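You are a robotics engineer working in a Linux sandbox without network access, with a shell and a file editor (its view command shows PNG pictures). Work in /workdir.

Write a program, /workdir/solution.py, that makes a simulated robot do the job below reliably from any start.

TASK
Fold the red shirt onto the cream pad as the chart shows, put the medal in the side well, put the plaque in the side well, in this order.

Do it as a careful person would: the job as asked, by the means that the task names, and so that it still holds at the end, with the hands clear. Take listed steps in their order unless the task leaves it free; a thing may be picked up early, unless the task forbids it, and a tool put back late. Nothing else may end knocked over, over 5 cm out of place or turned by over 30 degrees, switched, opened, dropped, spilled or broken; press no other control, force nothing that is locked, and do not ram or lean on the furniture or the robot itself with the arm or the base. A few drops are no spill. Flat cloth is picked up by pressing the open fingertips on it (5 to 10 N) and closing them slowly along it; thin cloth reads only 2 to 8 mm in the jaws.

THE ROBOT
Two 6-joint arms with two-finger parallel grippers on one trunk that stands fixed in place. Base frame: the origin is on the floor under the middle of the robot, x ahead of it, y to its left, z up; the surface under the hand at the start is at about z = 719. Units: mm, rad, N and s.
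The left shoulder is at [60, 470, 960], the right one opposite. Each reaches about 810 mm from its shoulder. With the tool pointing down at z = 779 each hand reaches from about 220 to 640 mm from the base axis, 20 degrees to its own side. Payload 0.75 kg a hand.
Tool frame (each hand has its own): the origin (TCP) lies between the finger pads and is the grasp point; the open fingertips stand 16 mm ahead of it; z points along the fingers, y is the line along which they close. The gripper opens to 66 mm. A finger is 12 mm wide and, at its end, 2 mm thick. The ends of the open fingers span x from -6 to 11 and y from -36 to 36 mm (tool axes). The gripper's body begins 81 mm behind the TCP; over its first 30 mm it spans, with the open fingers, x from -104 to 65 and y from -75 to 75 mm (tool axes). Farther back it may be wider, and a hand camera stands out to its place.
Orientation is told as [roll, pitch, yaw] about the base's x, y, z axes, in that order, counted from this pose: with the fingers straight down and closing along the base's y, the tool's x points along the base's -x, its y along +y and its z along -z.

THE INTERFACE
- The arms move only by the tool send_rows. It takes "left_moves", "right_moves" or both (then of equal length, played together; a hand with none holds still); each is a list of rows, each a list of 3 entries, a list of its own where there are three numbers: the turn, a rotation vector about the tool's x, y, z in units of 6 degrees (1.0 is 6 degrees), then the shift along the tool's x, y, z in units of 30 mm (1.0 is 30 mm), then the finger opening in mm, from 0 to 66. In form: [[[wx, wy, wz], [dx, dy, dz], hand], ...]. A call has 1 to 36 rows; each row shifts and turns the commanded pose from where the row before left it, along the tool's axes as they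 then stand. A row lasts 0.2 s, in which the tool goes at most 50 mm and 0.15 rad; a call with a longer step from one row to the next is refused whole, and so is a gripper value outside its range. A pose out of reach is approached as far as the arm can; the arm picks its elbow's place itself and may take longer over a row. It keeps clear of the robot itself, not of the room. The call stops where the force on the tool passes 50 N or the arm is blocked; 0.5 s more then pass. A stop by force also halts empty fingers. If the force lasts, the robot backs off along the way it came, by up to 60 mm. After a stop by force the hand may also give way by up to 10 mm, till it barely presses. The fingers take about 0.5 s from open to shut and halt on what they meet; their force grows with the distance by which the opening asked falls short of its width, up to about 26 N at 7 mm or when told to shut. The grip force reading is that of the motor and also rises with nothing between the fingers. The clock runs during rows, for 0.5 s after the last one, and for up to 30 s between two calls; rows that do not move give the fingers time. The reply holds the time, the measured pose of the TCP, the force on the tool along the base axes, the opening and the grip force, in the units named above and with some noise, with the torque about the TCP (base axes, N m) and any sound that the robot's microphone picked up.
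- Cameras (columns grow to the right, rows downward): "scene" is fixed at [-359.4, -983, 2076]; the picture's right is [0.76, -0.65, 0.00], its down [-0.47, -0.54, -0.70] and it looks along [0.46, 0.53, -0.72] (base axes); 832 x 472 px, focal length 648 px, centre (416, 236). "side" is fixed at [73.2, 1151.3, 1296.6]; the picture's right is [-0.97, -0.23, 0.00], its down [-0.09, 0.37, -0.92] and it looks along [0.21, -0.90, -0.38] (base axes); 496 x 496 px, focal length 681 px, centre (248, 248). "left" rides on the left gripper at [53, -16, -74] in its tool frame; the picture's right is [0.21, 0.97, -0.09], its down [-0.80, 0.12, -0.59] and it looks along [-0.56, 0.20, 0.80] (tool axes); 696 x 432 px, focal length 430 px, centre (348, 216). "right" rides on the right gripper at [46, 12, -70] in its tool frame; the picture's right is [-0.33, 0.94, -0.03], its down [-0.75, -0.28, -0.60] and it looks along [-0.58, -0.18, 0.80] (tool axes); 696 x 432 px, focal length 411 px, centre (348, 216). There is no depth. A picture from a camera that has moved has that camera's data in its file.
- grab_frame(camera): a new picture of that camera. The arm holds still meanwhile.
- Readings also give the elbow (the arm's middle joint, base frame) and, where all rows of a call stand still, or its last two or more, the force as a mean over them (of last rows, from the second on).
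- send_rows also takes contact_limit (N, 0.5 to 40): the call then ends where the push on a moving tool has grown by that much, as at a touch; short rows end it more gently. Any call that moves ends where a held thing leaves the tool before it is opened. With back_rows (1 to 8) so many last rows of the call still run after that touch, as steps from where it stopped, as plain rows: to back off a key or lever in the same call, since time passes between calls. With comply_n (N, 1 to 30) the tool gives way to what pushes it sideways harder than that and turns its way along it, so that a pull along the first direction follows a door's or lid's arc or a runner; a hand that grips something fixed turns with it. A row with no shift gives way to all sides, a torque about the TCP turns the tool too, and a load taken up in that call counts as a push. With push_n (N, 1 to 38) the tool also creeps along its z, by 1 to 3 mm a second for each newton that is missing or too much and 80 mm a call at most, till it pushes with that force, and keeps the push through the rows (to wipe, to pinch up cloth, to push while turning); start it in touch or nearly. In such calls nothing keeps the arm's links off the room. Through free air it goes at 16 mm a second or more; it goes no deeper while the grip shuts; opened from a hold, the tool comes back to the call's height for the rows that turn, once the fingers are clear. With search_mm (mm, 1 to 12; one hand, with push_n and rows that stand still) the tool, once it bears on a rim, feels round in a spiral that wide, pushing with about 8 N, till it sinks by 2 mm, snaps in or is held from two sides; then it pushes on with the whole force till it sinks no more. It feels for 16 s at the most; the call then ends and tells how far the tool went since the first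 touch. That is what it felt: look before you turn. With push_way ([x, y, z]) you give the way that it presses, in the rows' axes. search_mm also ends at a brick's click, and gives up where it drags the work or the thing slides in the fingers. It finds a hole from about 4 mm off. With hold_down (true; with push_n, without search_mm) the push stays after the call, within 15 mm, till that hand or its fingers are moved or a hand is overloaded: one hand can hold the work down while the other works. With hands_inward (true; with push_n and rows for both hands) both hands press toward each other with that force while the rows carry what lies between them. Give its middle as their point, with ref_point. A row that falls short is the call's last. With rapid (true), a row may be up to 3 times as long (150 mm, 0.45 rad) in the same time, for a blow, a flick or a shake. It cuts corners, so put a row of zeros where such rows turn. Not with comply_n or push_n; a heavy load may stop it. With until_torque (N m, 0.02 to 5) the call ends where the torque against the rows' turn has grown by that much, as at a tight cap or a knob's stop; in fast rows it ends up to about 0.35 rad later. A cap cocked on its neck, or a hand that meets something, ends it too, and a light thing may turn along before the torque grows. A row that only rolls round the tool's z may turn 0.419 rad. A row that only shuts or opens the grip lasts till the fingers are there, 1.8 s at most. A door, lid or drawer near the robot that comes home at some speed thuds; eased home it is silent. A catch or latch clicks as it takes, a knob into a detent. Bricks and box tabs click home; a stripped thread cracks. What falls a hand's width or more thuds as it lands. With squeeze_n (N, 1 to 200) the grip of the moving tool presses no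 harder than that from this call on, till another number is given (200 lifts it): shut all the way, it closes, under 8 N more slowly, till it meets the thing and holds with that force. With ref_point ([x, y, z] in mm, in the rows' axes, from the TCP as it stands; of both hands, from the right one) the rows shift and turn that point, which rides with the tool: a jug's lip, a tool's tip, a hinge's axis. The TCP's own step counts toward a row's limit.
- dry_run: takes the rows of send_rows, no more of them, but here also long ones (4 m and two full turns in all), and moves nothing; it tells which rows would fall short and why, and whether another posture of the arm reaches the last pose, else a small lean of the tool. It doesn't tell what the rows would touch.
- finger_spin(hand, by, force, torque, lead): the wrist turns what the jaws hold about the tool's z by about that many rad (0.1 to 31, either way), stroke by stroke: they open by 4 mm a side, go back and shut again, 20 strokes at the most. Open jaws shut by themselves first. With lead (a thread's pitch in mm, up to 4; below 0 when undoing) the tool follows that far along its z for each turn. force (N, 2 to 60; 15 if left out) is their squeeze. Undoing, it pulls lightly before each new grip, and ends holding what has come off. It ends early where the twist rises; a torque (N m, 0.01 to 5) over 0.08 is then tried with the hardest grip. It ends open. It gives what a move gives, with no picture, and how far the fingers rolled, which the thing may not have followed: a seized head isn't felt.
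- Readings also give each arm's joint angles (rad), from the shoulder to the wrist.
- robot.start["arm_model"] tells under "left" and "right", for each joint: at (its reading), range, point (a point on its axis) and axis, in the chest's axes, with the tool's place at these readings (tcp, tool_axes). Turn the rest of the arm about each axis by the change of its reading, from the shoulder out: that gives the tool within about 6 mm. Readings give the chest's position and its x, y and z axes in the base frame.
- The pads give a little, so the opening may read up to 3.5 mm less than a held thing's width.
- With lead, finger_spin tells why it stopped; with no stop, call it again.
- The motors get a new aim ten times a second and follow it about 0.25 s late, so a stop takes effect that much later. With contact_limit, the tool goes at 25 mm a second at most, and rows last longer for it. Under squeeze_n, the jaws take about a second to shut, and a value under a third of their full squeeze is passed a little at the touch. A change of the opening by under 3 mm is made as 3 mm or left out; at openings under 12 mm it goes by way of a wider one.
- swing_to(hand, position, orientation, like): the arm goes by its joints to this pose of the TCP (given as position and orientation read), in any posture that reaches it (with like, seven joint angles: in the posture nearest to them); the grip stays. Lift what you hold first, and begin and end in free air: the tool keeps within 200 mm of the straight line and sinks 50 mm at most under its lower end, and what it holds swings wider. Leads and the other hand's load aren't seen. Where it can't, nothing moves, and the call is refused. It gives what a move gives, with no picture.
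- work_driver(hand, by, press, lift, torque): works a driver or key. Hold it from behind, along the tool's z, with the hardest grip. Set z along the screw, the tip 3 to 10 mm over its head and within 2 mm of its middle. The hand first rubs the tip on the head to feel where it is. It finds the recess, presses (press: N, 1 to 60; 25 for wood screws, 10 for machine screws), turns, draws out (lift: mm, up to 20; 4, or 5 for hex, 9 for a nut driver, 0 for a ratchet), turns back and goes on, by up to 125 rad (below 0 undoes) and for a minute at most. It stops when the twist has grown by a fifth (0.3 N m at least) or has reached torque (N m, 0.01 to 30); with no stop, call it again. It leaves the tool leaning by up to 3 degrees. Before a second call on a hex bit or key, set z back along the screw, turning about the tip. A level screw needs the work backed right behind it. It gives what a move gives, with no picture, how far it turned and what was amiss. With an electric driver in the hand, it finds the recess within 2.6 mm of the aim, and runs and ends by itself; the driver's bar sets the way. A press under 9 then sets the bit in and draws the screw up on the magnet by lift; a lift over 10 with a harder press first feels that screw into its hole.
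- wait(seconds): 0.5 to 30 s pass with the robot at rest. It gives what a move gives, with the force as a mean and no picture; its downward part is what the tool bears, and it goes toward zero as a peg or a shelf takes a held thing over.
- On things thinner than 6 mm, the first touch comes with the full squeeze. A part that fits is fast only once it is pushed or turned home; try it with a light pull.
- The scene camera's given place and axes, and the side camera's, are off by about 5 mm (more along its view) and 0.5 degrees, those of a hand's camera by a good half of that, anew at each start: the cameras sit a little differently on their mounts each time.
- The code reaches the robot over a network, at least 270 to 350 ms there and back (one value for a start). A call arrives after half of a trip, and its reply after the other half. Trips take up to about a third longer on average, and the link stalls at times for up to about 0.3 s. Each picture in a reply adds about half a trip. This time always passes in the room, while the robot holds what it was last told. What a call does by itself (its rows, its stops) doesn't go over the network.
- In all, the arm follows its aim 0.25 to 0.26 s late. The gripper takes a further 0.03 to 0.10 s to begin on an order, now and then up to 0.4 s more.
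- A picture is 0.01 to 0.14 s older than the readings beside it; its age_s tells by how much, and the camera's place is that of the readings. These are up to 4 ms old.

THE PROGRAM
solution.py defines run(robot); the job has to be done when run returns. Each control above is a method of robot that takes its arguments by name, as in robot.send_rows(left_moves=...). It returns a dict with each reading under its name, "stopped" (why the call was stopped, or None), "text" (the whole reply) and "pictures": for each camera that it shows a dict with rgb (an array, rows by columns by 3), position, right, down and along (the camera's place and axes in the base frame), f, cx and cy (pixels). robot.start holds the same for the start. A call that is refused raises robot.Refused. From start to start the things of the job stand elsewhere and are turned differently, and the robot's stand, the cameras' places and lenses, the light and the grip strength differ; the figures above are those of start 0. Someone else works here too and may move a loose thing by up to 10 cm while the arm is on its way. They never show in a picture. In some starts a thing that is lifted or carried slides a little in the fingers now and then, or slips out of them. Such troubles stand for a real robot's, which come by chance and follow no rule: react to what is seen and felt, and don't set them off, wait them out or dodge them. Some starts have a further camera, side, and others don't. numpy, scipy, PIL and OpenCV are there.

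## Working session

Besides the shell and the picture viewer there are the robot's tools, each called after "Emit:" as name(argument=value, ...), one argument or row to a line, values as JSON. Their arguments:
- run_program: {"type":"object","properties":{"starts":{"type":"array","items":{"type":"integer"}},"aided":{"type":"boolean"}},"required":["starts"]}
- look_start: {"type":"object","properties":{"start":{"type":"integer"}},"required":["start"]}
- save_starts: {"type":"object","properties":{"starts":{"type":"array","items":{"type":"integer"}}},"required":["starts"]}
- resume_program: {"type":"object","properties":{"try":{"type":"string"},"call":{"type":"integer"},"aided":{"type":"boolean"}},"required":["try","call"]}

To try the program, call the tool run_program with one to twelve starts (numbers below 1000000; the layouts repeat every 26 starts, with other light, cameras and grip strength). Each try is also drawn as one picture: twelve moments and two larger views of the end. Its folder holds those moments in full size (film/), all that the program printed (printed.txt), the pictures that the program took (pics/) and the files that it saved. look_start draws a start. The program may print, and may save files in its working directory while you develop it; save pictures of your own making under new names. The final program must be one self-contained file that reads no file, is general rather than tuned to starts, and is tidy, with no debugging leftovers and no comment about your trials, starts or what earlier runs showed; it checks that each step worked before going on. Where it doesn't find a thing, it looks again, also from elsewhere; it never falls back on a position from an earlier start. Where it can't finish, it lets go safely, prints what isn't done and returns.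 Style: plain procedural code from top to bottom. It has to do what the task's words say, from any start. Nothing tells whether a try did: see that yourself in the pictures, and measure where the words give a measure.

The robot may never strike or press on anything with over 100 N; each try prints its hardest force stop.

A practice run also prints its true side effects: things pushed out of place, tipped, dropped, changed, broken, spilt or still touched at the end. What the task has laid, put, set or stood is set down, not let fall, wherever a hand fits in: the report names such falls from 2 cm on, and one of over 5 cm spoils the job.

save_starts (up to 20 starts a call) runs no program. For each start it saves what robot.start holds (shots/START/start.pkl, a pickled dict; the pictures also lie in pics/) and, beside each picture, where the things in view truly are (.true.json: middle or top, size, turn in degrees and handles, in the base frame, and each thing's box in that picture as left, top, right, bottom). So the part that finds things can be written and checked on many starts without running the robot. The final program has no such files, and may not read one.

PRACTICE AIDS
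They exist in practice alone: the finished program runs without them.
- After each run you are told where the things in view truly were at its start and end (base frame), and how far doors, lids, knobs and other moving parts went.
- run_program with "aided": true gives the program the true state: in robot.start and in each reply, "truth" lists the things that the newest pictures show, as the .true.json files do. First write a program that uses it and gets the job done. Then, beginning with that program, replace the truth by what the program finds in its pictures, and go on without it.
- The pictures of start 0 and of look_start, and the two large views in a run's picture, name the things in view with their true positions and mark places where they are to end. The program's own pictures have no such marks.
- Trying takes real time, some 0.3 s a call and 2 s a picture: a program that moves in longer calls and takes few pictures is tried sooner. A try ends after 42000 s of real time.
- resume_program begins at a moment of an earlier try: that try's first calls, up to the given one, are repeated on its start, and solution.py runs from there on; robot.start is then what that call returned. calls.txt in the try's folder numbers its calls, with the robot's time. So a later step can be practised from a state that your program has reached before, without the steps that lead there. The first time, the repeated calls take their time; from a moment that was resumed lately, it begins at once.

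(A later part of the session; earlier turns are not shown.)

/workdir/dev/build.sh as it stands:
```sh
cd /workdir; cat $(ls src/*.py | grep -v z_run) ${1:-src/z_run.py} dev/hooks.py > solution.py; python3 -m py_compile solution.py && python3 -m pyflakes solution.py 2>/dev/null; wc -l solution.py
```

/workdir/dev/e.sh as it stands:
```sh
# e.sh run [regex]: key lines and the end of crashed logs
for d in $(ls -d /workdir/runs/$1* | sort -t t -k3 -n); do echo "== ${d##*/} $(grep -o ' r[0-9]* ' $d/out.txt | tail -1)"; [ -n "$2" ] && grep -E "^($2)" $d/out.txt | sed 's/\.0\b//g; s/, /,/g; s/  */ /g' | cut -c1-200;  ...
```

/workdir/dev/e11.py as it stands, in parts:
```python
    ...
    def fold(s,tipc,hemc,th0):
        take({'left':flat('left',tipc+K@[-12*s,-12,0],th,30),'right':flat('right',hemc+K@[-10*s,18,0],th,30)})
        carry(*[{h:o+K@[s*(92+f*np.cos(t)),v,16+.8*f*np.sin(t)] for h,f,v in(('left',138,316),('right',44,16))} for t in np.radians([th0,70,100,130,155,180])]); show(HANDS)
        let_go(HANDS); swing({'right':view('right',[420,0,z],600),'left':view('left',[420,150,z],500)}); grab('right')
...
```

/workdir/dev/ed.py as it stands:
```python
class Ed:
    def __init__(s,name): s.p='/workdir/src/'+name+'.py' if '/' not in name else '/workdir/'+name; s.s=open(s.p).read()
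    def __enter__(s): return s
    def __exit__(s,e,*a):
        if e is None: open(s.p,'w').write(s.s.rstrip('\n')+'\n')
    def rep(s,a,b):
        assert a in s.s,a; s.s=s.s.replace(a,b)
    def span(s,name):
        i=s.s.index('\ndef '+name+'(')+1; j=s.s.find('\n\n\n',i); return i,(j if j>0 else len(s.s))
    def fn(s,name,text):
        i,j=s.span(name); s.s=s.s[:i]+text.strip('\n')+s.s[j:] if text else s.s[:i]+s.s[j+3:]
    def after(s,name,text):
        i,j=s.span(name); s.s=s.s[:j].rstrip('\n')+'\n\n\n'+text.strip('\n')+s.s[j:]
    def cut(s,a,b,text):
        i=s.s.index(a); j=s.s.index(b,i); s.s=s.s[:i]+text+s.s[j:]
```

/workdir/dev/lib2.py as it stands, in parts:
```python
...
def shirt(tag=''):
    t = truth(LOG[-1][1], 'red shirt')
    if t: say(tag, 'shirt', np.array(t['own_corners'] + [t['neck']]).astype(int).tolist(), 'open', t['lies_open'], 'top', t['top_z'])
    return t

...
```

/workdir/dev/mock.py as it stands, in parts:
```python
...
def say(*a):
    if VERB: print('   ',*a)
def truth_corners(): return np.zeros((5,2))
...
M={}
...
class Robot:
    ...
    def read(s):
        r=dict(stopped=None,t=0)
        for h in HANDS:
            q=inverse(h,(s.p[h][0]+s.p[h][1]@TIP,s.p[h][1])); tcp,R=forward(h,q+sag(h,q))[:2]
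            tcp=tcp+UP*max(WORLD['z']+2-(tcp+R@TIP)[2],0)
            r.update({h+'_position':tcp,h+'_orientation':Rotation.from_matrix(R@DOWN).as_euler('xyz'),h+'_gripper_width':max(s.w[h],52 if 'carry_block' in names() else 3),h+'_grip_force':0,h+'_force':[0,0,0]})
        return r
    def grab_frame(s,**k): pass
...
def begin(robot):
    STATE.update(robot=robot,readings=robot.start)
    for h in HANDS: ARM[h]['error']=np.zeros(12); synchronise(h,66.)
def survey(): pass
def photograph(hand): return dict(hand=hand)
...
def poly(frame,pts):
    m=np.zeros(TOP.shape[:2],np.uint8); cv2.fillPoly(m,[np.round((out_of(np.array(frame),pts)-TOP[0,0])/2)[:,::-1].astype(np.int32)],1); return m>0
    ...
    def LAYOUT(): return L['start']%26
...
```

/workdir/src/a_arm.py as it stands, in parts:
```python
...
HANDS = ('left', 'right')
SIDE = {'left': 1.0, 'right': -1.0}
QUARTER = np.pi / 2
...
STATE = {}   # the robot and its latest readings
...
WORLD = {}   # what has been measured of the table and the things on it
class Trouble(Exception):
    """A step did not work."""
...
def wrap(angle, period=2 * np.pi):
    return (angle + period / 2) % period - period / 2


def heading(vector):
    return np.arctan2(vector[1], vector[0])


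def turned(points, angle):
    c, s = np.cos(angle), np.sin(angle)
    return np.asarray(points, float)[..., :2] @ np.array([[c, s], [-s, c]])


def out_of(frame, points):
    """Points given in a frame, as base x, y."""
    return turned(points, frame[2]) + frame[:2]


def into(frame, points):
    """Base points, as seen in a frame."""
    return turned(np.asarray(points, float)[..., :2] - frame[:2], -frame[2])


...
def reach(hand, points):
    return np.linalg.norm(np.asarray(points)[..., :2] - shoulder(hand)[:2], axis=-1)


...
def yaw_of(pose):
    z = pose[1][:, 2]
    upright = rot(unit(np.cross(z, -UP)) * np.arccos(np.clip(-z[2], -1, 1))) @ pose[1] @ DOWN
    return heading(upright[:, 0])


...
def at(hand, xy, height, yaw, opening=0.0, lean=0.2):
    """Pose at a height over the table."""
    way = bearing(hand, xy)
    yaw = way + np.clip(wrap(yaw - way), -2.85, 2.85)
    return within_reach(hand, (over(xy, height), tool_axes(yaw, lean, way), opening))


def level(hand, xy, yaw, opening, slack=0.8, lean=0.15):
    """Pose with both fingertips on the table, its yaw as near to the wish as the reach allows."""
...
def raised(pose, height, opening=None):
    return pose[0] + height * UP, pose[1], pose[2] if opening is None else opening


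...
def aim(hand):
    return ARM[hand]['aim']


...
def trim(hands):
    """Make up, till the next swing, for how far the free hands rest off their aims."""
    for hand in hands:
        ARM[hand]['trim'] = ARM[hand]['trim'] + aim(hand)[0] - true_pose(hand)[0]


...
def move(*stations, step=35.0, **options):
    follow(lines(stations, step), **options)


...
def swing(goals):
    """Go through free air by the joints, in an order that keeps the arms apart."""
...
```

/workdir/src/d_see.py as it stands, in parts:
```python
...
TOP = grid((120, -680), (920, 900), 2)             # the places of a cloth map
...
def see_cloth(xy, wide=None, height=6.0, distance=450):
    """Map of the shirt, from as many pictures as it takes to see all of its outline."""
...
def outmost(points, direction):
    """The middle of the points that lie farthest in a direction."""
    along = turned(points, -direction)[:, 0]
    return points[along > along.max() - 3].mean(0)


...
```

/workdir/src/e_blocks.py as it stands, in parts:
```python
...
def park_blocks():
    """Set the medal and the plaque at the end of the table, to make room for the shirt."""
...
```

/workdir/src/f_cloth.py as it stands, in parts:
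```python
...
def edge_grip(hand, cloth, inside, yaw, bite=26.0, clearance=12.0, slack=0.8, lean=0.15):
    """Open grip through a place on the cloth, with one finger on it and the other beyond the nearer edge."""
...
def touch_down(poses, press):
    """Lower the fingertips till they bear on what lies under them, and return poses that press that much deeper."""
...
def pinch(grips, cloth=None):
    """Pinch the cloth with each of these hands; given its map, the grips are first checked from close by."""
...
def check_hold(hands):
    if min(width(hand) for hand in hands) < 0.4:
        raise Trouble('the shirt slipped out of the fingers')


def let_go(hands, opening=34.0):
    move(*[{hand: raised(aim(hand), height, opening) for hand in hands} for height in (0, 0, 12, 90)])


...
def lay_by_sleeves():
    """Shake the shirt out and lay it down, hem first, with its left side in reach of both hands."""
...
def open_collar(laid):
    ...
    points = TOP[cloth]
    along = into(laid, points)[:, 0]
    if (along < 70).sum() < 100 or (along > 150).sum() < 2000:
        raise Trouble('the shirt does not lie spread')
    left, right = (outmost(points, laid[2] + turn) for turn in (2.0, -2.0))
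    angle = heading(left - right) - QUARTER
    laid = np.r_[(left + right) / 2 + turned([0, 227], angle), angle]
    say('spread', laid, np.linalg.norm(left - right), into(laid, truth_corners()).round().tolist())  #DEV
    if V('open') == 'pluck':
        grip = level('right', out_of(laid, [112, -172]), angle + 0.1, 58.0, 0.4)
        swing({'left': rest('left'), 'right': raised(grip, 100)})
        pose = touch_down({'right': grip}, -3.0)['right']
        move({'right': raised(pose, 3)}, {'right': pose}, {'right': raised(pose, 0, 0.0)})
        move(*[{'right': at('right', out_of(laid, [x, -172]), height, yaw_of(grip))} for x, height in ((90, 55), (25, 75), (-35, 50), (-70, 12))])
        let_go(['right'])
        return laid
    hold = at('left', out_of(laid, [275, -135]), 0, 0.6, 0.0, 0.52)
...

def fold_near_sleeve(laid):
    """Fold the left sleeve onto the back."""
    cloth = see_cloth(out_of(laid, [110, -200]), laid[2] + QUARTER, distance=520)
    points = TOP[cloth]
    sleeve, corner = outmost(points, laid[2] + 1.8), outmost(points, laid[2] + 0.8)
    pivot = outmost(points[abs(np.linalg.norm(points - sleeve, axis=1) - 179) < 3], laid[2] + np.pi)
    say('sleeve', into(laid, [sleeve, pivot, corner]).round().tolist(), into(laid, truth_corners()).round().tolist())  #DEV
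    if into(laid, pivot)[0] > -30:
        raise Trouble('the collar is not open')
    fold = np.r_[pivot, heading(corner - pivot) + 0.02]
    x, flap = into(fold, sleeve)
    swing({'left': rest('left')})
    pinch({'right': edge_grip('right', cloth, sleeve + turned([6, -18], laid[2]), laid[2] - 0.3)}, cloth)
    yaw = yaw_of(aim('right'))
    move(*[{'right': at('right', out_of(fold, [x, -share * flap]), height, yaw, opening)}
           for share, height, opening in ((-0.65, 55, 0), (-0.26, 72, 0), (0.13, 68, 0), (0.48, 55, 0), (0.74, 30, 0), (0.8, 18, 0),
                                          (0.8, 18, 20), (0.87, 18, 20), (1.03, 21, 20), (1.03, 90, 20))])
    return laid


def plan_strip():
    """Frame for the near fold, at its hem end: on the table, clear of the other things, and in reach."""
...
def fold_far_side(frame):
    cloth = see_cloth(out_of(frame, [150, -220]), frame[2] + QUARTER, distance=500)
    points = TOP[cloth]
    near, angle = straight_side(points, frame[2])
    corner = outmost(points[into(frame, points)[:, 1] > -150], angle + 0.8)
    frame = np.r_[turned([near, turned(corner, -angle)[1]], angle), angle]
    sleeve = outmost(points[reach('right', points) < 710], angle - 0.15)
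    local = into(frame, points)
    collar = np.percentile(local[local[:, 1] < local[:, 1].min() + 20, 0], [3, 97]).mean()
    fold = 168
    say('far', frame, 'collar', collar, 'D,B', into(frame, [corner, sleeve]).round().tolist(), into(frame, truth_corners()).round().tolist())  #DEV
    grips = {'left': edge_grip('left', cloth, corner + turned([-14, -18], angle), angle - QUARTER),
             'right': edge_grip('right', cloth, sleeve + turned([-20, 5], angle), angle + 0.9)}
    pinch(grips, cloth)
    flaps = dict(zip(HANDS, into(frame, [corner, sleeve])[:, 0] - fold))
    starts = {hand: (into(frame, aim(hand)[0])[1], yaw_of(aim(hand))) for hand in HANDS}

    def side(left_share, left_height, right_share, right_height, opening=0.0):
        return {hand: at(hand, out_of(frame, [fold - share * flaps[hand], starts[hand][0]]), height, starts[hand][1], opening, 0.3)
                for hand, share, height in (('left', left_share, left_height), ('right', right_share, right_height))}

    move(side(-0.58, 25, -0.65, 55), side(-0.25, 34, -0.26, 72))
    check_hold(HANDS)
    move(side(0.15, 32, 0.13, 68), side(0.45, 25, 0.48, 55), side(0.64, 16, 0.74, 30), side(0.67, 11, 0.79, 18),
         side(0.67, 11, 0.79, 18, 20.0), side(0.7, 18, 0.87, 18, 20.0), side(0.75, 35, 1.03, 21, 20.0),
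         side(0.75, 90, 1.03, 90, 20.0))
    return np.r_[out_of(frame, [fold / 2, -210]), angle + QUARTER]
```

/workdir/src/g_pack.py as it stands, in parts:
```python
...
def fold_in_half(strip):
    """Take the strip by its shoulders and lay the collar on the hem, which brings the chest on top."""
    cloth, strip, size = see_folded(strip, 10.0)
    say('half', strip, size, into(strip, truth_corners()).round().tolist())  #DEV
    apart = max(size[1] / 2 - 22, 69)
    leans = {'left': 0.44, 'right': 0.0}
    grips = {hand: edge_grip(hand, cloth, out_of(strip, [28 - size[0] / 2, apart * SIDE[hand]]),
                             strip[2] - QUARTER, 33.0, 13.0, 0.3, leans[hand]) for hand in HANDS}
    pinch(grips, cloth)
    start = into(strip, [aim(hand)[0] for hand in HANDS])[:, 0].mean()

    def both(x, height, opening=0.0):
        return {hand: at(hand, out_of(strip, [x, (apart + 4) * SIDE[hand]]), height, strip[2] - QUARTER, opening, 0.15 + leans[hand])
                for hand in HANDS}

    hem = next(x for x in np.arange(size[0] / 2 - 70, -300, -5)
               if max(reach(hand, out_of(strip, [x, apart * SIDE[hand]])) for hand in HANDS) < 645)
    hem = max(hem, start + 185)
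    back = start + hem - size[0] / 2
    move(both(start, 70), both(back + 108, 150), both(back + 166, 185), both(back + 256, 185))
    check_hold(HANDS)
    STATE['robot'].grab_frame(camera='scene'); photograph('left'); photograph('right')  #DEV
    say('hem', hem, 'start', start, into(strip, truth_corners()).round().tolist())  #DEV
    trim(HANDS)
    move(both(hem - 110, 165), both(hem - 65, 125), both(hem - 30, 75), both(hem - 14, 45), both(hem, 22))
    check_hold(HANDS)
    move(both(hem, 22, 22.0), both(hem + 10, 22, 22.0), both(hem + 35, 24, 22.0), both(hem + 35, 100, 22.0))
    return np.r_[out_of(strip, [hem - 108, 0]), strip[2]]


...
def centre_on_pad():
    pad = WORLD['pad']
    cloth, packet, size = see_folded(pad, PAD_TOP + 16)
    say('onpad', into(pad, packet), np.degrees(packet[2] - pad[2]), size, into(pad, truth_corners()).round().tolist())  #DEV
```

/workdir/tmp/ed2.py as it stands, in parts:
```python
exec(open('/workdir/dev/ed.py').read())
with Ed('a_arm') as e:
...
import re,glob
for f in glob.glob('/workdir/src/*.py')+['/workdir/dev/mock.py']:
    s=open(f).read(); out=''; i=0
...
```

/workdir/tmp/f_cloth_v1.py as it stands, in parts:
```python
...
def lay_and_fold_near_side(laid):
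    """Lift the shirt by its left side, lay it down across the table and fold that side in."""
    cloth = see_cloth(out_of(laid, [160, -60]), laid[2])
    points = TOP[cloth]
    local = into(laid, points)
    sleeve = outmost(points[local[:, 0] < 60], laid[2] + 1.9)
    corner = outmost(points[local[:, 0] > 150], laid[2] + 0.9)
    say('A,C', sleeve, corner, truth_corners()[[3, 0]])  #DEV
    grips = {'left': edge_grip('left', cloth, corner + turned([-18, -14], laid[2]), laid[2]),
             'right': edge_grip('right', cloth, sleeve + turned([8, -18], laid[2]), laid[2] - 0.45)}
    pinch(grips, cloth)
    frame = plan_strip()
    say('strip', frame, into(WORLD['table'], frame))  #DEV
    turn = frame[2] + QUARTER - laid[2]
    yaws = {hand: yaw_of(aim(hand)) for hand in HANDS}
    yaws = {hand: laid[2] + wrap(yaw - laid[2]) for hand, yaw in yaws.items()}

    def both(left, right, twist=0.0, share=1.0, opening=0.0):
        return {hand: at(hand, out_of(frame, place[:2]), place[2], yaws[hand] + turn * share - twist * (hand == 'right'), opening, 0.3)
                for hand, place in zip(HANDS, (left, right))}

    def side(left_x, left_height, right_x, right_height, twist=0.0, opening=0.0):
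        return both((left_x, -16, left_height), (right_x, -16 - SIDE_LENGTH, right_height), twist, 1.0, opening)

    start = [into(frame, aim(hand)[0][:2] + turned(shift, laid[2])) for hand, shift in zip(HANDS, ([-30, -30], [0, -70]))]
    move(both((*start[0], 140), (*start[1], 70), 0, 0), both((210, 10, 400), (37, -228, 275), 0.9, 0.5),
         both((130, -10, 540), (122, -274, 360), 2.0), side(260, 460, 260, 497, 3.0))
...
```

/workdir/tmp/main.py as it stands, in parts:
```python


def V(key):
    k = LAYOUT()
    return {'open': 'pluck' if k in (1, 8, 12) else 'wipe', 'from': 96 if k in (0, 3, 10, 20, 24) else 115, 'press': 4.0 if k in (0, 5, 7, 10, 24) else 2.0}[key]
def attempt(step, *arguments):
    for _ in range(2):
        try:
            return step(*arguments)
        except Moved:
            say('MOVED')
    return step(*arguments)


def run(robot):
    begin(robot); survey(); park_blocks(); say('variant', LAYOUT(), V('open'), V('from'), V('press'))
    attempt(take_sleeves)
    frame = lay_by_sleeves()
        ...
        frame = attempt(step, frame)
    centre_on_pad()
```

```bash
cd /workdir && cat dev/mock.py; for s in 0 3 7 10 17 20 22 24; do echo "== $s"; grep -E '^(lay1|spread|sleeve|P,C|span)|open_collar/move' runs/046_start$s/out.txt | sed 's/\.0\b//g; s/, /,/g; s/  */ /g' | cut -c1-170; done
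```

```text
# kinematic mock: checks code paths, reach, arm gap, deck gap on the surveyed layouts
exec(open('/workdir/dev/load.py').read())
import traceback
VERB='-v' in sys.argv
def say(*a):
    if VERB: print('   ',*a)
def truth_corners(): return np.zeros((5,2))
def shirt_truth(): return ''
exec(open('/workdir/tmp/main.py').read())
M={}
def names(): return [f.name for f in traceback.extract_stack()]
def top_stage(): return [n for n in names() if n not in ('<module>','run','attempt','do_job')][0]
def note(k,v):
    key=(top_stage(),k); M['worst'][key]=min(M['worst'].get(key,1e9),v)
class Robot:
    class Refused(Exception): pass
    def __init__(s):
        s.p={h:(rest(h)[0]-rest(h)[1]@TIP,rest(h)[1]) for h in HANDS}; s.w={h:66 for h in HANDS}; s.start=s.read()
    def read(s):
        r=dict(stopped=None,t=0)
        for h in HANDS:
            q=inverse(h,(s.p[h][0]+s.p[h][1]@TIP,s.p[h][1])); tcp,R=forward(h,q+sag(h,q))[:2]
            tcp=tcp+UP*max(WORLD['z']+2-(tcp+R@TIP)[2],0)
            r.update({h+'_position':tcp,h+'_orientation':Rotation.from_matrix(R@DOWN).as_euler('xyz'),h+'_gripper_width':max(s.w[h],52 if 'carry_block' in names() else 3),h+'_grip_force':0,h+'_force':[0,0,0]})
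        return r
    def grab_frame(s,**k): pass
    def send_rows(s,rapid=False,**k):
        n=len(k.get('left_moves') or k.get('right_moves')); M['rows']+=n; M['calls']+=1
        for i in range(n):
            for h in HANDS:
                if h+'_moves' in k:
                    w,d,g=k[h+'_moves'][i]; f=3 if rapid else 1
                    if np.linalg.norm(d)*30>50*f or np.linalg.norm(w)*.1047>.15*f or not 0<=g<=66: raise s.Refused('row %d %s %s %s'%(i,h,w,d))
                    p,R=s.p[h]; s.p[h]=p+R@np.array(d)*30,R@rot(np.radians(6)*np.array(w)); s.w[h]=g
            P={h:(s.p[h][0]+s.p[h][1]@TIP,s.p[h][1]) for h in HANDS}
            note('gap',arm_gap({h:inverse(h,P[h]) for h in HANDS})-12); note('deck',min(deck_gap(P[h]) for h in HANDS))
        return s.read()
wr0=within_reach
def within_reach(hand,pose,spare=1.):
    r=wr0(hand,pose,spare); note('short '+hand,4-np.linalg.norm(r[0]-pose[0])); return r
def begin(robot):
    STATE.update(robot=robot,readings=robot.start)
    for h in HANDS: ARM[h]['error']=np.zeros(12); synchronise(h,66.)
def survey(): pass
def photograph(hand): return dict(hand=hand)
def cloth_shift(*a): return np.zeros(2)
def fit_box(s,f): return f
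def poly(frame,pts):
    m=np.zeros(TOP.shape[:2],np.uint8); cv2.fillPoly(m,[np.round((out_of(np.array(frame),pts)-TOP[0,0])/2)[:,::-1].astype(np.int32)],1); return m>0
def wrapfn(n,after):
    f=globals()[n]
    def g(*a,**k):
        r=f(*a,**k); after(r,*a); return r
    g.__code__=g.__code__.replace(co_name='attempt'); globals()[n]=g
def shoved(r,hand,a,b,*_): M['heap'][:2]+=b-a; M['frame']=np.r_[b,WORLD['pad'][2]]
wrapfn('shove',shoved)
for n in ('lay_by_sleeves','lay_and_fold_near_side','fold_far_side','turn_strip','fold_in_half'): wrapfn(n,lambda r,*a: M.update(frame=r))
def cloth_map(shots,height):
    st=top_stage()
    if st in('take_sleeves',):
        c=poly(M['heap'],[[0,0],[-60,-35],[-100,-120],[-30,-205],[40,-205],[105,-120],[45,-50]] if 'see_cloth' in names() else [[62,-158],[-25,-152],[-80,0],[70,0]])
    elif st in('open_collar','fold_near_sleeve'):
        top=[[-40,-356],[-75,-275],[-75,-170],[-40,-90]] if st!='open_collar' else [[20,-222]]
        c=poly(M['frame'],[[0,8],[85,-28],[78,-70],[325,-72],[325,-372],[78,-375],[85,-417],[0,-463]]+top)
    elif st=='lay_and_fold_near_side': c=poly(M['frame'],[[325,-72],[325,-372],[78,-375],[85,-417],[0,-463],[-75,-275],[-75,-170],[-62,-142]])
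    elif st=='fold_far_side': c=poly(M['frame'],[[0,0],[236,0],[238,-252],[280,-245],[328,-330],[220,-383],[142,-422],[38,-422],[0,-404]])
    elif st in('turn_strip','fold_in_half'): c=poly(M['frame'],rectangle(-208,208,-93,93))
    elif st in('tow_onto_pad','bring_to_box'): c=poly(M['frame'],rectangle(-108,108,-95,95))
    else: c=poly(WORLD['pad']+[12,5,.1]*np.array(M.pop('off',0)),rectangle(-108,108,-95,95))
    return c,c&False
def find_block(shot,name,near,radius): return WORLD[name]
for r in runs(sys.argv[1] if len(sys.argv)>1 and sys.argv[1]!='-v' else '039'):
    L=loadcal(r); T=L['truth']; sh=T['red shirt']; A=np.array(sh['own_corners'][3][:2]); M.clear()
    M.update(worst={},rows=0,calls=0,off=1,heap=np.r_[A,heading(A-sh['centre'][:2])-QUARTER+.08])
    for n in FACES: t=T[n]; WORLD[n]=np.r_[t['centre'][:2],np.radians(t['yaw'])+QUARTER*(t['size'][0]<t['size'][1])]
    def LAYOUT(): return L['start']%26
    try: run(Robot())
    except Exception as x: print('FAIL',x,[(f.name,f.lineno) for f in traceback.extract_tb(x.__traceback__)][-3:])
    print(L['start'],'calls',M['calls'],'rows',M['rows'],{' '.join(k):int(v) for k,v in M['worst'].items() if v<0},flush=True)
== 0
lay1 [640.01 176.6 ] [278. 110. 0.45] 0
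spread [277.25 110.33 0.44] 470.93335220838014 [[327,-78],[323,-369],[5,-454],[8,5],[114,-227]]
#88 t153 r541 open_collar/move | l [590 99 3] e[ 7 -6 15] F[-5 3 10] w0 
#89 t155 r580 open_collar/move | r [344 -21 6] e[ 8 -1 3] F[2 3 0] w65.8 
#91 t158 r625 open_collar/move | r [250 -61 4] e[4 0 2] F[-3 -2 1] w65.8 
#93 t160 r643 open_collar/move | l [584 106 84] e[ 0 2 -4] F[ 0 0 -2] w0 | r [251 -61 105] e[ 4 -1 2] F[ 0 0 -1] w65.8 
sleeve [[3,8],[-63,-159],[327,-79]] [[324,-71],[321,-369],[30,-459],[-9,4],[13,-208]]
P,C [[-50,-146],[329,-78]] [[326,-71],[321,-369],[27,-456],[49,-257],[19,-201]]
span 352.8674161239457
== 3
lay1 [561.5 56.48] [278. -81.52 0.7 ] 13.7000422387473
spread [277. -89.53 0.71] 486.9029945246769 [[330,-83],[321,-374],[27,-461],[24,2],[133,-227]]
#88 t161 r555 open_collar/move | l [577 -21 2] e[ 3 -7 12] F[-5 4 8] w0 
#89 t163 r593 open_collar/move | r [ 373 -194 8] e[5 5 4] F[4 4 0] w65.6 
#91 t165 r639 open_collar/move | r [ 296 -263 5] e[3 0 1] F[ 2 1 -3] w65.8 
#93 t167 r663 open_collar/move | l [574 -18 90] e[ 0 -4 0] F[ 4 -3 -1] w0 | r [ 297 -262 105] e[4 1 1] F[ 0 -1 -2] w65.8 
sleeve [[-4,9],[-71,-158],[315,-81]] [[322,-80],[312,-370],[36,-449],[-2,-2],[11,-219]]
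P,C [[-55,-155],[313,-80]] [[322,-80],[312,-370],[37,-449],[67,-255],[24,-220]]
span 351.3189166805386
== 7
lay1 [646.6 190. ] [278. 110. 0.46] 0
spread [279.12 101.04 0.46] 478.4896840871052 [[320,-63],[323,-364],[7,-448],[10,7],[125,-218]]
#87 t154 r730 open_collar/move | l [591 94 5] e[ 6 -8 15] F[-5 3 9] w0 
#88 t156 r773 open_collar/move | r [356 -24 7] e[ 7 -1 4] F[4 4 2] w65.9 
#90 t159 r835 open_collar/move | r [258 -72 3] e[ 6 -1 0] F[-1 -2 4] w65.9 
#92 t161 r865 open_collar/move | l [587 102 89] e[ 1 -1 -2] F[ 0 0 -1] w0 | r [258 -74 101] e[ 5 -3 -2] F[ 0 0 -2] w65.9 
sleeve [[-4,8],[-83,-152],[326,-75]] [[318,-67],[316,-366],[33,-438],[-11,3],[-22,-206]]
P,C [[-76,-133],[326,-73]] [[318,-67],[316,-365],[33,-438],[42,-242],[-23,-202]]
span 379.7385076096334
== 10
lay1 [646.6 190. ] [290.92 110. 0.47] 0
spread [301.54 112.89 0.45] 472.9480179305112 [[291,-82],[300,-382],[1,-460],[-2,1],[108,-229]]
#84 t155 r676 open_collar/move | l [615 102 3] e[ 7 -8 14] F[-5 3 9] w0 
#85 t157 r718 open_collar/move | r [365 -14 6] e[4 2 4] F[3 3 0] w66 
#87 t160 r769 open_collar/move | r [274 -57 2] e[0 2 0] F[ 2 2 -2] w66 
#89 t162 r804 open_collar/move | l [609 107 84] e[ 1 -4 -4] F[ 0 0 -2] w0 | r [272 -56 102] e[-1 2 0] F[ 0 0 -2] w66 
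sleeve [[0,5],[-79,-156],[306,-87]] [[284,-82],[292,-374],[1,-459],[-4,-1],[-70,-218]]
P,C [[-62,-142],[304,-88]] [[285,-80],[292,-374],[-5,-458],[32,-259],[-71,-213]]
span 346.15448826187094
== 17
lay1 [646.6 190. ] [321.55 108.64 0.5 ] 0
spread [324.98 110.04 0.51] 467.64183825753753 [[304,-111],[273,-379],[5,-450],[4,0],[123,-226]]
#86 t152 r624 open_collar/move | l [638 123 4] e[ 7 -3 13] F[-5 3 7] w0 
#87 t154 r658 open_collar/move | r [408 -11 7] e[ 7 -1 2] F[ 4 4 -1] w65.7 
#89 t157 r696 open_collar/move | r [310 -64 5] e[ 4 -1 0] F[ 1 2 -1] w65.5 
#91 t159 r727 open_collar/move | l [634 125 89] e[ 3 0 -2] F[ 0 0 -2] w0 | r [311 -64 104] e[ 4 -2 -1] F[ 0 0 -3] w65.7 
sleeve [[-16,6],[-101,-153],[311,-99]] [[303,-108],[267,-383],[-14,-461],[-19,3],[-109,-231]]
P,C [[-99,-142],[304,-94]] [[303,-106],[267,-383],[-14,-460],[24,-262],[-107,-222]]
span 390.0819321529375
== 20
lay1 [613.64 129.44] [333.27 -8.56 0.71] 16.502668374415578
spread [330.23 -9.5 0.72] 473.9289445100863 [[288,-99],[274,-366],[-4,-455],[6,-5],[116,-231]]
#75 t142 r586 open_collar/move | l [633 62 4] e[ 7 -7 13] F[-5 3 9] w0 
#76 t145 r629 open_collar/move | r [ 428 -113 8] e[6 4 2] F[3 2 0] w65.8 
#78 t147 r682 open_collar/move | r [ 350 -178 5] e[ 2 4 -1] F[ 2 1 -2] w66.1 
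#80 t150 r706 open_collar/move | l [627 69 82] e[ 1 -1 -9] F[ 4 -3 0] w0 | r [ 351 -180 104] e[ 3 2 -2] F[ 0 0 -2] w66.1 
sleeve [[-11,-1],[-66,-171],[299,-83]] [[294,-85],[275,-360],[-18,-458],[-22,-9],[32,-213]]
P,C [[-42,-172],[303,-84]] [[294,-85],[275,-360],[-17,-458],[41,-281],[39,-213]]
span 329.7696407398046
== 22
lay1 [563.14 58.48] [278. -79.52 0.7 ] 12.218690059607638
spread [278.86 -85.29 0.68] 483.11500816173276 [[325,-81],[308,-371],[15,-460],[12,3],[121,-228]]
#85 t155 r600 open_collar/move | l [580 -22 4] e[ 3 -6 13] F[-5 4 7] w0 
#86 t157 r640 open_collar/move | r [ 379 -190 7] e[5 0 3] F[3 2 0] w65.9 
#88 t160 r680 open_collar/move | r [ 294 -259 6] e[3 0 2] F[ 2 0 -2] w66.1 
#90 t162 r709 open_collar/move | l [575 -17 88] e[-2 -1 -3] F[ 4 -5 0] w0 | r [ 295 -259 107] e[4 0 3] F[-1 0 -2] w66.1 
sleeve [[-26,-1],[-78,-172],[312,-73]] [[317,-70],[308,-371],[37,-452],[-29,-7],[5,-201]]
P,C [[-56,-169],[319,-74]] [[316,-70],[308,-371],[37,-452],[56,-288],[9,-203]]
span 363.9600303848907
== 24
lay1 [646.6 190. ] [363.44 52.81 0.7 ] 14.354342611388859
spread [364.04 51.78 0.7 ] 476.2696029497133 [[296,-72],[243,-351],[9,-456],[11,3],[122,-229]]
#86 t152 r606 open_collar/move | l [670 123 7] e[ 9 -3 15] F[-5 4 8] w0 
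#87 t155 r644 open_collar/move | r [461 -57 8] e[7 1 4] F[3 3 1] w65.9 
#89 t157 r692 open_collar/move | r [ 382 -121 6] e[3 0 2] F[ 2 2 -1] w65.9 
#91 t159 r717 open_collar/move | l [662 127 88] e[ 0 1 -4] F[ 6 -3 -2] w0 | r [ 382 -122 102] e[ 2 -1 -1] F[ 0 -1 -1] w65.9 
sleeve [[-15,2],[-88,-161],[296,-78]] [[294,-73],[247,-351],[-3,-454],[-20,-4],[-14,-226]]
P,C [[-57,-146],[299,-79]] [[294,-73],[247,-351],[-5,-454],[37,-261],[-10,-219]]
span 337.41725949851104
```

```bash
cd /workdir && cp src/f_cloth.py tmp/f_cloth_v6.py && cp src/g_pack.py tmp/g_pack_v3.py && cat > tmp/ed1.py <<'EOF'
exec(open('/workdir/dev/ed.py').read())
with Ed('f_cloth') as e:
    e.cut("    if V('open') == 'pluck':","def fold_near_sleeve",'''    local = into(laid, points)
    hold = at('left', out_of(laid, [local[abs(local[:, 1] + 135) < 10, 0].max() - 25, -135]), 0, 0.6, 0.0, 0.52)
    strokes = [[level('right', out_of(laid, [x, y]), angle + 0.37, 66.0, 0.4, 0.45) for x in np.linspace(start, -125, 5)]
               for start, y in ((V('from'), -142), (70, V('second')))]
    swing({'left': raised(hold, 100), 'right': raised(strokes[0][0], 100)})
    move(touch_down({'left': hold}, 14.0))
    for stroke in strokes:
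        height = touch_down({'right': stroke[0]}, 4.0)['right'][0][2] - WORLD['z']
        move(*[{'right': raised(pose, height)} for pose in stroke], {'right': raised(stroke[-1], 60)}, step=22)
        photograph('right')  #DEV
    move({hand: raised(aim(hand), 90) for hand in HANDS})
    return laid


''')
    e.fn('fold_near_sleeve','''
def fold_over(line, flaps):
    """Lay the held hem corner and sleeve tip in over a fold line, whose frame has its x pointing out of the shirt."""
    starts = {hand: (into(line, aim(hand)[0])[1], yaw_of(aim(hand))) for hand in HANDS}

    def side(left, right, opening=0.0):
        return {hand: at(hand, out_of(line, [-share * flap, starts[hand][0]]), height, starts[hand][1], opening, 0.3)
                for hand, flap, (share, height) in zip(HANDS, flaps, (left, right))}

    move(side((-0.5, 35), (-0.65, 55)), side((-0.2, 38), (-0.26, 72)))
    check_hold(HANDS)
    move(side((0.15, 34), (0.13, 68)), side((0.45, 26), (0.48, 55)), side((0.64, 16), (0.74, 30)), side((0.67, 11), (0.79, 18)),
         side((0.67, 11), (0.79, 18), 20.0), side((0.7, 18), (0.87, 18), 20.0), side((0.75, 35), (1.03, 21), 20.0),
         side((0.75, 90), (1.03, 90), 20.0))


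def fold_near_side(laid):
    """Draw the shirt a little to the left by its left hem corner and sleeve, and fold that side in."""
    cloth = see_cloth(out_of(laid, [110, -200]), laid[2] + QUARTER, distance=520)
    points = TOP[cloth]
    sleeve, corner = outmost(points, laid[2] + 1.8), outmost(points, laid[2] + 0.8)
    pivot = outmost(points[abs(np.linalg.norm(points - sleeve, axis=1) - 176) < 3], laid[2] + np.pi)
    say('sleeve', into(laid, [sleeve, pivot, corner]).round().tolist(), into(laid, truth_corners()).round().tolist())  #DEV
    if into(laid, pivot)[0] > -30:
        raise Trouble('the collar is not open')
    line = np.r_[pivot, heading(corner + turned([0, -68], laid[2]) - pivot) + QUARTER]
    flaps = into(line, [corner, sleeve])[:, 0]
    pinch({'left': edge_grip('left', cloth, corner + turned([-18, -14], laid[2]), laid[2]),
           'right': edge_grip('right', cloth, sleeve + turned([6, -18], laid[2]), laid[2] - 0.3)}, cloth)
    pull = np.clip(reach('left', corner) - 565, 25, 90)
    say('pull', pull, flaps)  #DEV
    move({hand: at(hand, aim(hand)[0][:2] + turned([pull - 15, 0], line[2]), 50, yaw_of(aim(hand)), 0.0, 0.3) for hand in HANDS},
         step=20)
    fold_over(np.r_[out_of(line, [pull, 0]), line[2]], flaps)
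    return np.r_[out_of(line, [pull, 0]), line[2] - QUARTER]
''')
    e.fn('lay_and_fold_near_side','''
def lay_across(fold):
    """Lift the shirt by both ends of its fold and lay it down across the table, so that its other side comes in reach."""
    cloth = see_cloth(out_of(fold, [200, -100]), fold[2], distance=520)
    points = TOP[cloth]
    top, corner = outmost(points, fold[2] + 2.22), outmost(points, fold[2] + 0.8)
    say('P,C', into(fold, [top, corner]).round().tolist(), into(fold, truth_corners()).round().tolist())  #DEV
    pinch({'left': edge_grip('left', cloth, corner + turned([-18, -14], fold[2]), fold[2]),
           'right': edge_grip('right', cloth, top + turned([14, -14], fold[2]), fold[2])}, cloth)
    frame = plan_strip()
    say('strip', frame, into(WORLD['table'], frame))  #DEV
    turn = frame[2] + QUARTER - fold[2]
    yaws = {hand: fold[2] + wrap(yaw_of(aim(hand)) - fold[2]) for hand in HANDS}
    span = np.clip(np.linalg.norm(aim('left')[0] - aim('right')[0]), 355, 380)
    say('span', np.linalg.norm(aim('left')[0] - aim('right')[0]))  #DEV

    def side(x, height):
        return {hand: at(hand, out_of(frame, [x, y]), height, yaws[hand] + turn, 0.0, 0.3) for hand, y in zip(HANDS, (-16, -16 - span))}

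    move({hand: at(hand, aim(hand)[0][:2] + turned([0, -50], fold[2]), 120, yaws[hand], 0.0, 0.3) for hand in HANDS}, side(220, 345))
    check_hold(HANDS)
    STATE['robot'].grab_frame(camera='scene')  #DEV
    trim(HANDS)
    move(side(360, 340), side(320, 300), side(65, 55), side(16, 14))
    check_hold(HANDS)
    let_go(HANDS, 30.0)
    return frame
''')
    e.cut("    flaps = dict(zip(HANDS, into(frame, [corner, sleeve])","    return np.r_[out_of(frame, [fold / 2, -210])",'''    fold_over(np.r_[out_of(frame, [fold, 0]), angle], into(frame, [corner, sleeve])[:, 0] - fold)
''')
    e.rep("fold = 168","fold = 174")
with Ed('g_pack') as e:
    e.cut("    start = into(strip, [aim(hand)[0]","    hem = next(",'''    held = into(strip, [aim(hand)[0] for hand in HANDS])
    start = held[:, 0].mean()

    def both(x, height, turn, opening=0.0):
        return {hand: at(hand, out_of(strip, [x + (along - start) * np.cos(turn), across + 4 * SIDE[hand]]),
                         height - (along - start) * np.sin(turn), strip[2] - QUARTER, opening, 0.15 + leans[hand])
                for hand, (along, across) in zip(HANDS, held)}

''')
    e.rep("move(both(start, 70), both(back + 108, 150), both(back + 166, 185), both(back + 256, 185))","move(both(start, 70, 0.8), both(back + 108, 150, 1.2), both(back + 166, 185, 1.4), both(back + 256, 185, 1.7))")
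    e.rep("move(both(hem - 110, 165), both(hem - 65, 125), both(hem - 30, 75), both(hem - 14, 45), both(hem, 22))","move(both(hem - 110, 165, 2.0), both(hem - 65, 125, 2.3), both(hem - 30, 75, 2.6), both(hem - 14, 45, 2.9), both(hem, 22, np.pi))")
    e.rep("move(both(hem, 22, 22.0), both(hem + 10, 22, 22.0), both(hem + 35, 24, 22.0), both(hem + 35, 100, 22.0))","move(*[both(hem + x, height, np.pi, 22.0) for x, height in ((0, 22), (10, 22), (35, 24), (35, 100))])")
    e.rep("say('hem', hem, 'start', start,","say('hem', hem, 'held', held.round().tolist(),")
EOF
python3 tmp/ed1.py && cat > tmp/main.py <<'EOF'


def V(key):
    k = LAYOUT()
    return {'from': 135 if k in (0, 3, 10, 20, 1, 8) else 118, 'second': -165 if k in (0, 3, 5, 7, 10, 24) else -195}[key]
def attempt(step, *arguments):
    for _ in range(2):
        try:
            return step(*arguments)
        except Moved:
            say('MOVED')
    return step(*arguments)


def run(robot):
    begin(robot); survey(); park_blocks(); say('variant', LAYOUT(), V('from'), V('second'))
    attempt(take_sleeves)
    frame = lay_by_sleeves()
    for step in [open_collar, fold_near_side, lay_across, fold_far_side, turn_strip, fold_in_half, bring_to_box, tow_onto_pad]:
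        frame = attempt(step, frame)
    centre_on_pad()
EOF
python3 - <<'EOF'
p='/workdir/dev/mock.py'; s=open(p).read()
s=s.replace("'lay_by_sleeves','lay_and_fold_near_side'","'lay_by_sleeves','fold_near_side','lay_across'").replace("'fold_near_sleeve'","'fold_near_side'")
s=s.replace("elif st=='lay_and_fold_near_side': c=poly(M['frame'],[[325,-72],[325,-372],[78,-375],[85,-417],[0,-463],[-75,-275],[-75,-170],[-62,-142]])","elif st=='lay_across': c=poly(M['frame'],[[0,0],[395,0],[395,-240],[140,-240],[150,-280],[65,-330],[-15,-140],[-15,-35]])")
open(p,'w').write(s)
EOF
python3 dev/mock.py
```

```text
0 calls 107 rows 707 {}
1 calls 116 rows 731 {}
2 calls 116 rows 753 {}
3 calls 116 rows 725 {}
5 calls 113 rows 743 {}
7 calls 117 rows 765 {}
10 calls 113 rows 770 {}
17 calls 114 rows 765 {'lay_by_sleeves short right': -22}
20 calls 108 rows 714 {'lay_by_sleeves short right': -48}
22 calls 116 rows 718 {}
24 calls 118 rows 754 {'lay_by_sleeves short right': -100}
25 calls 116 rows 728 {}
```

```bash
cd /workdir && sh dev/build.sh tmp/main.py
```

```text
1349 solution.py
```

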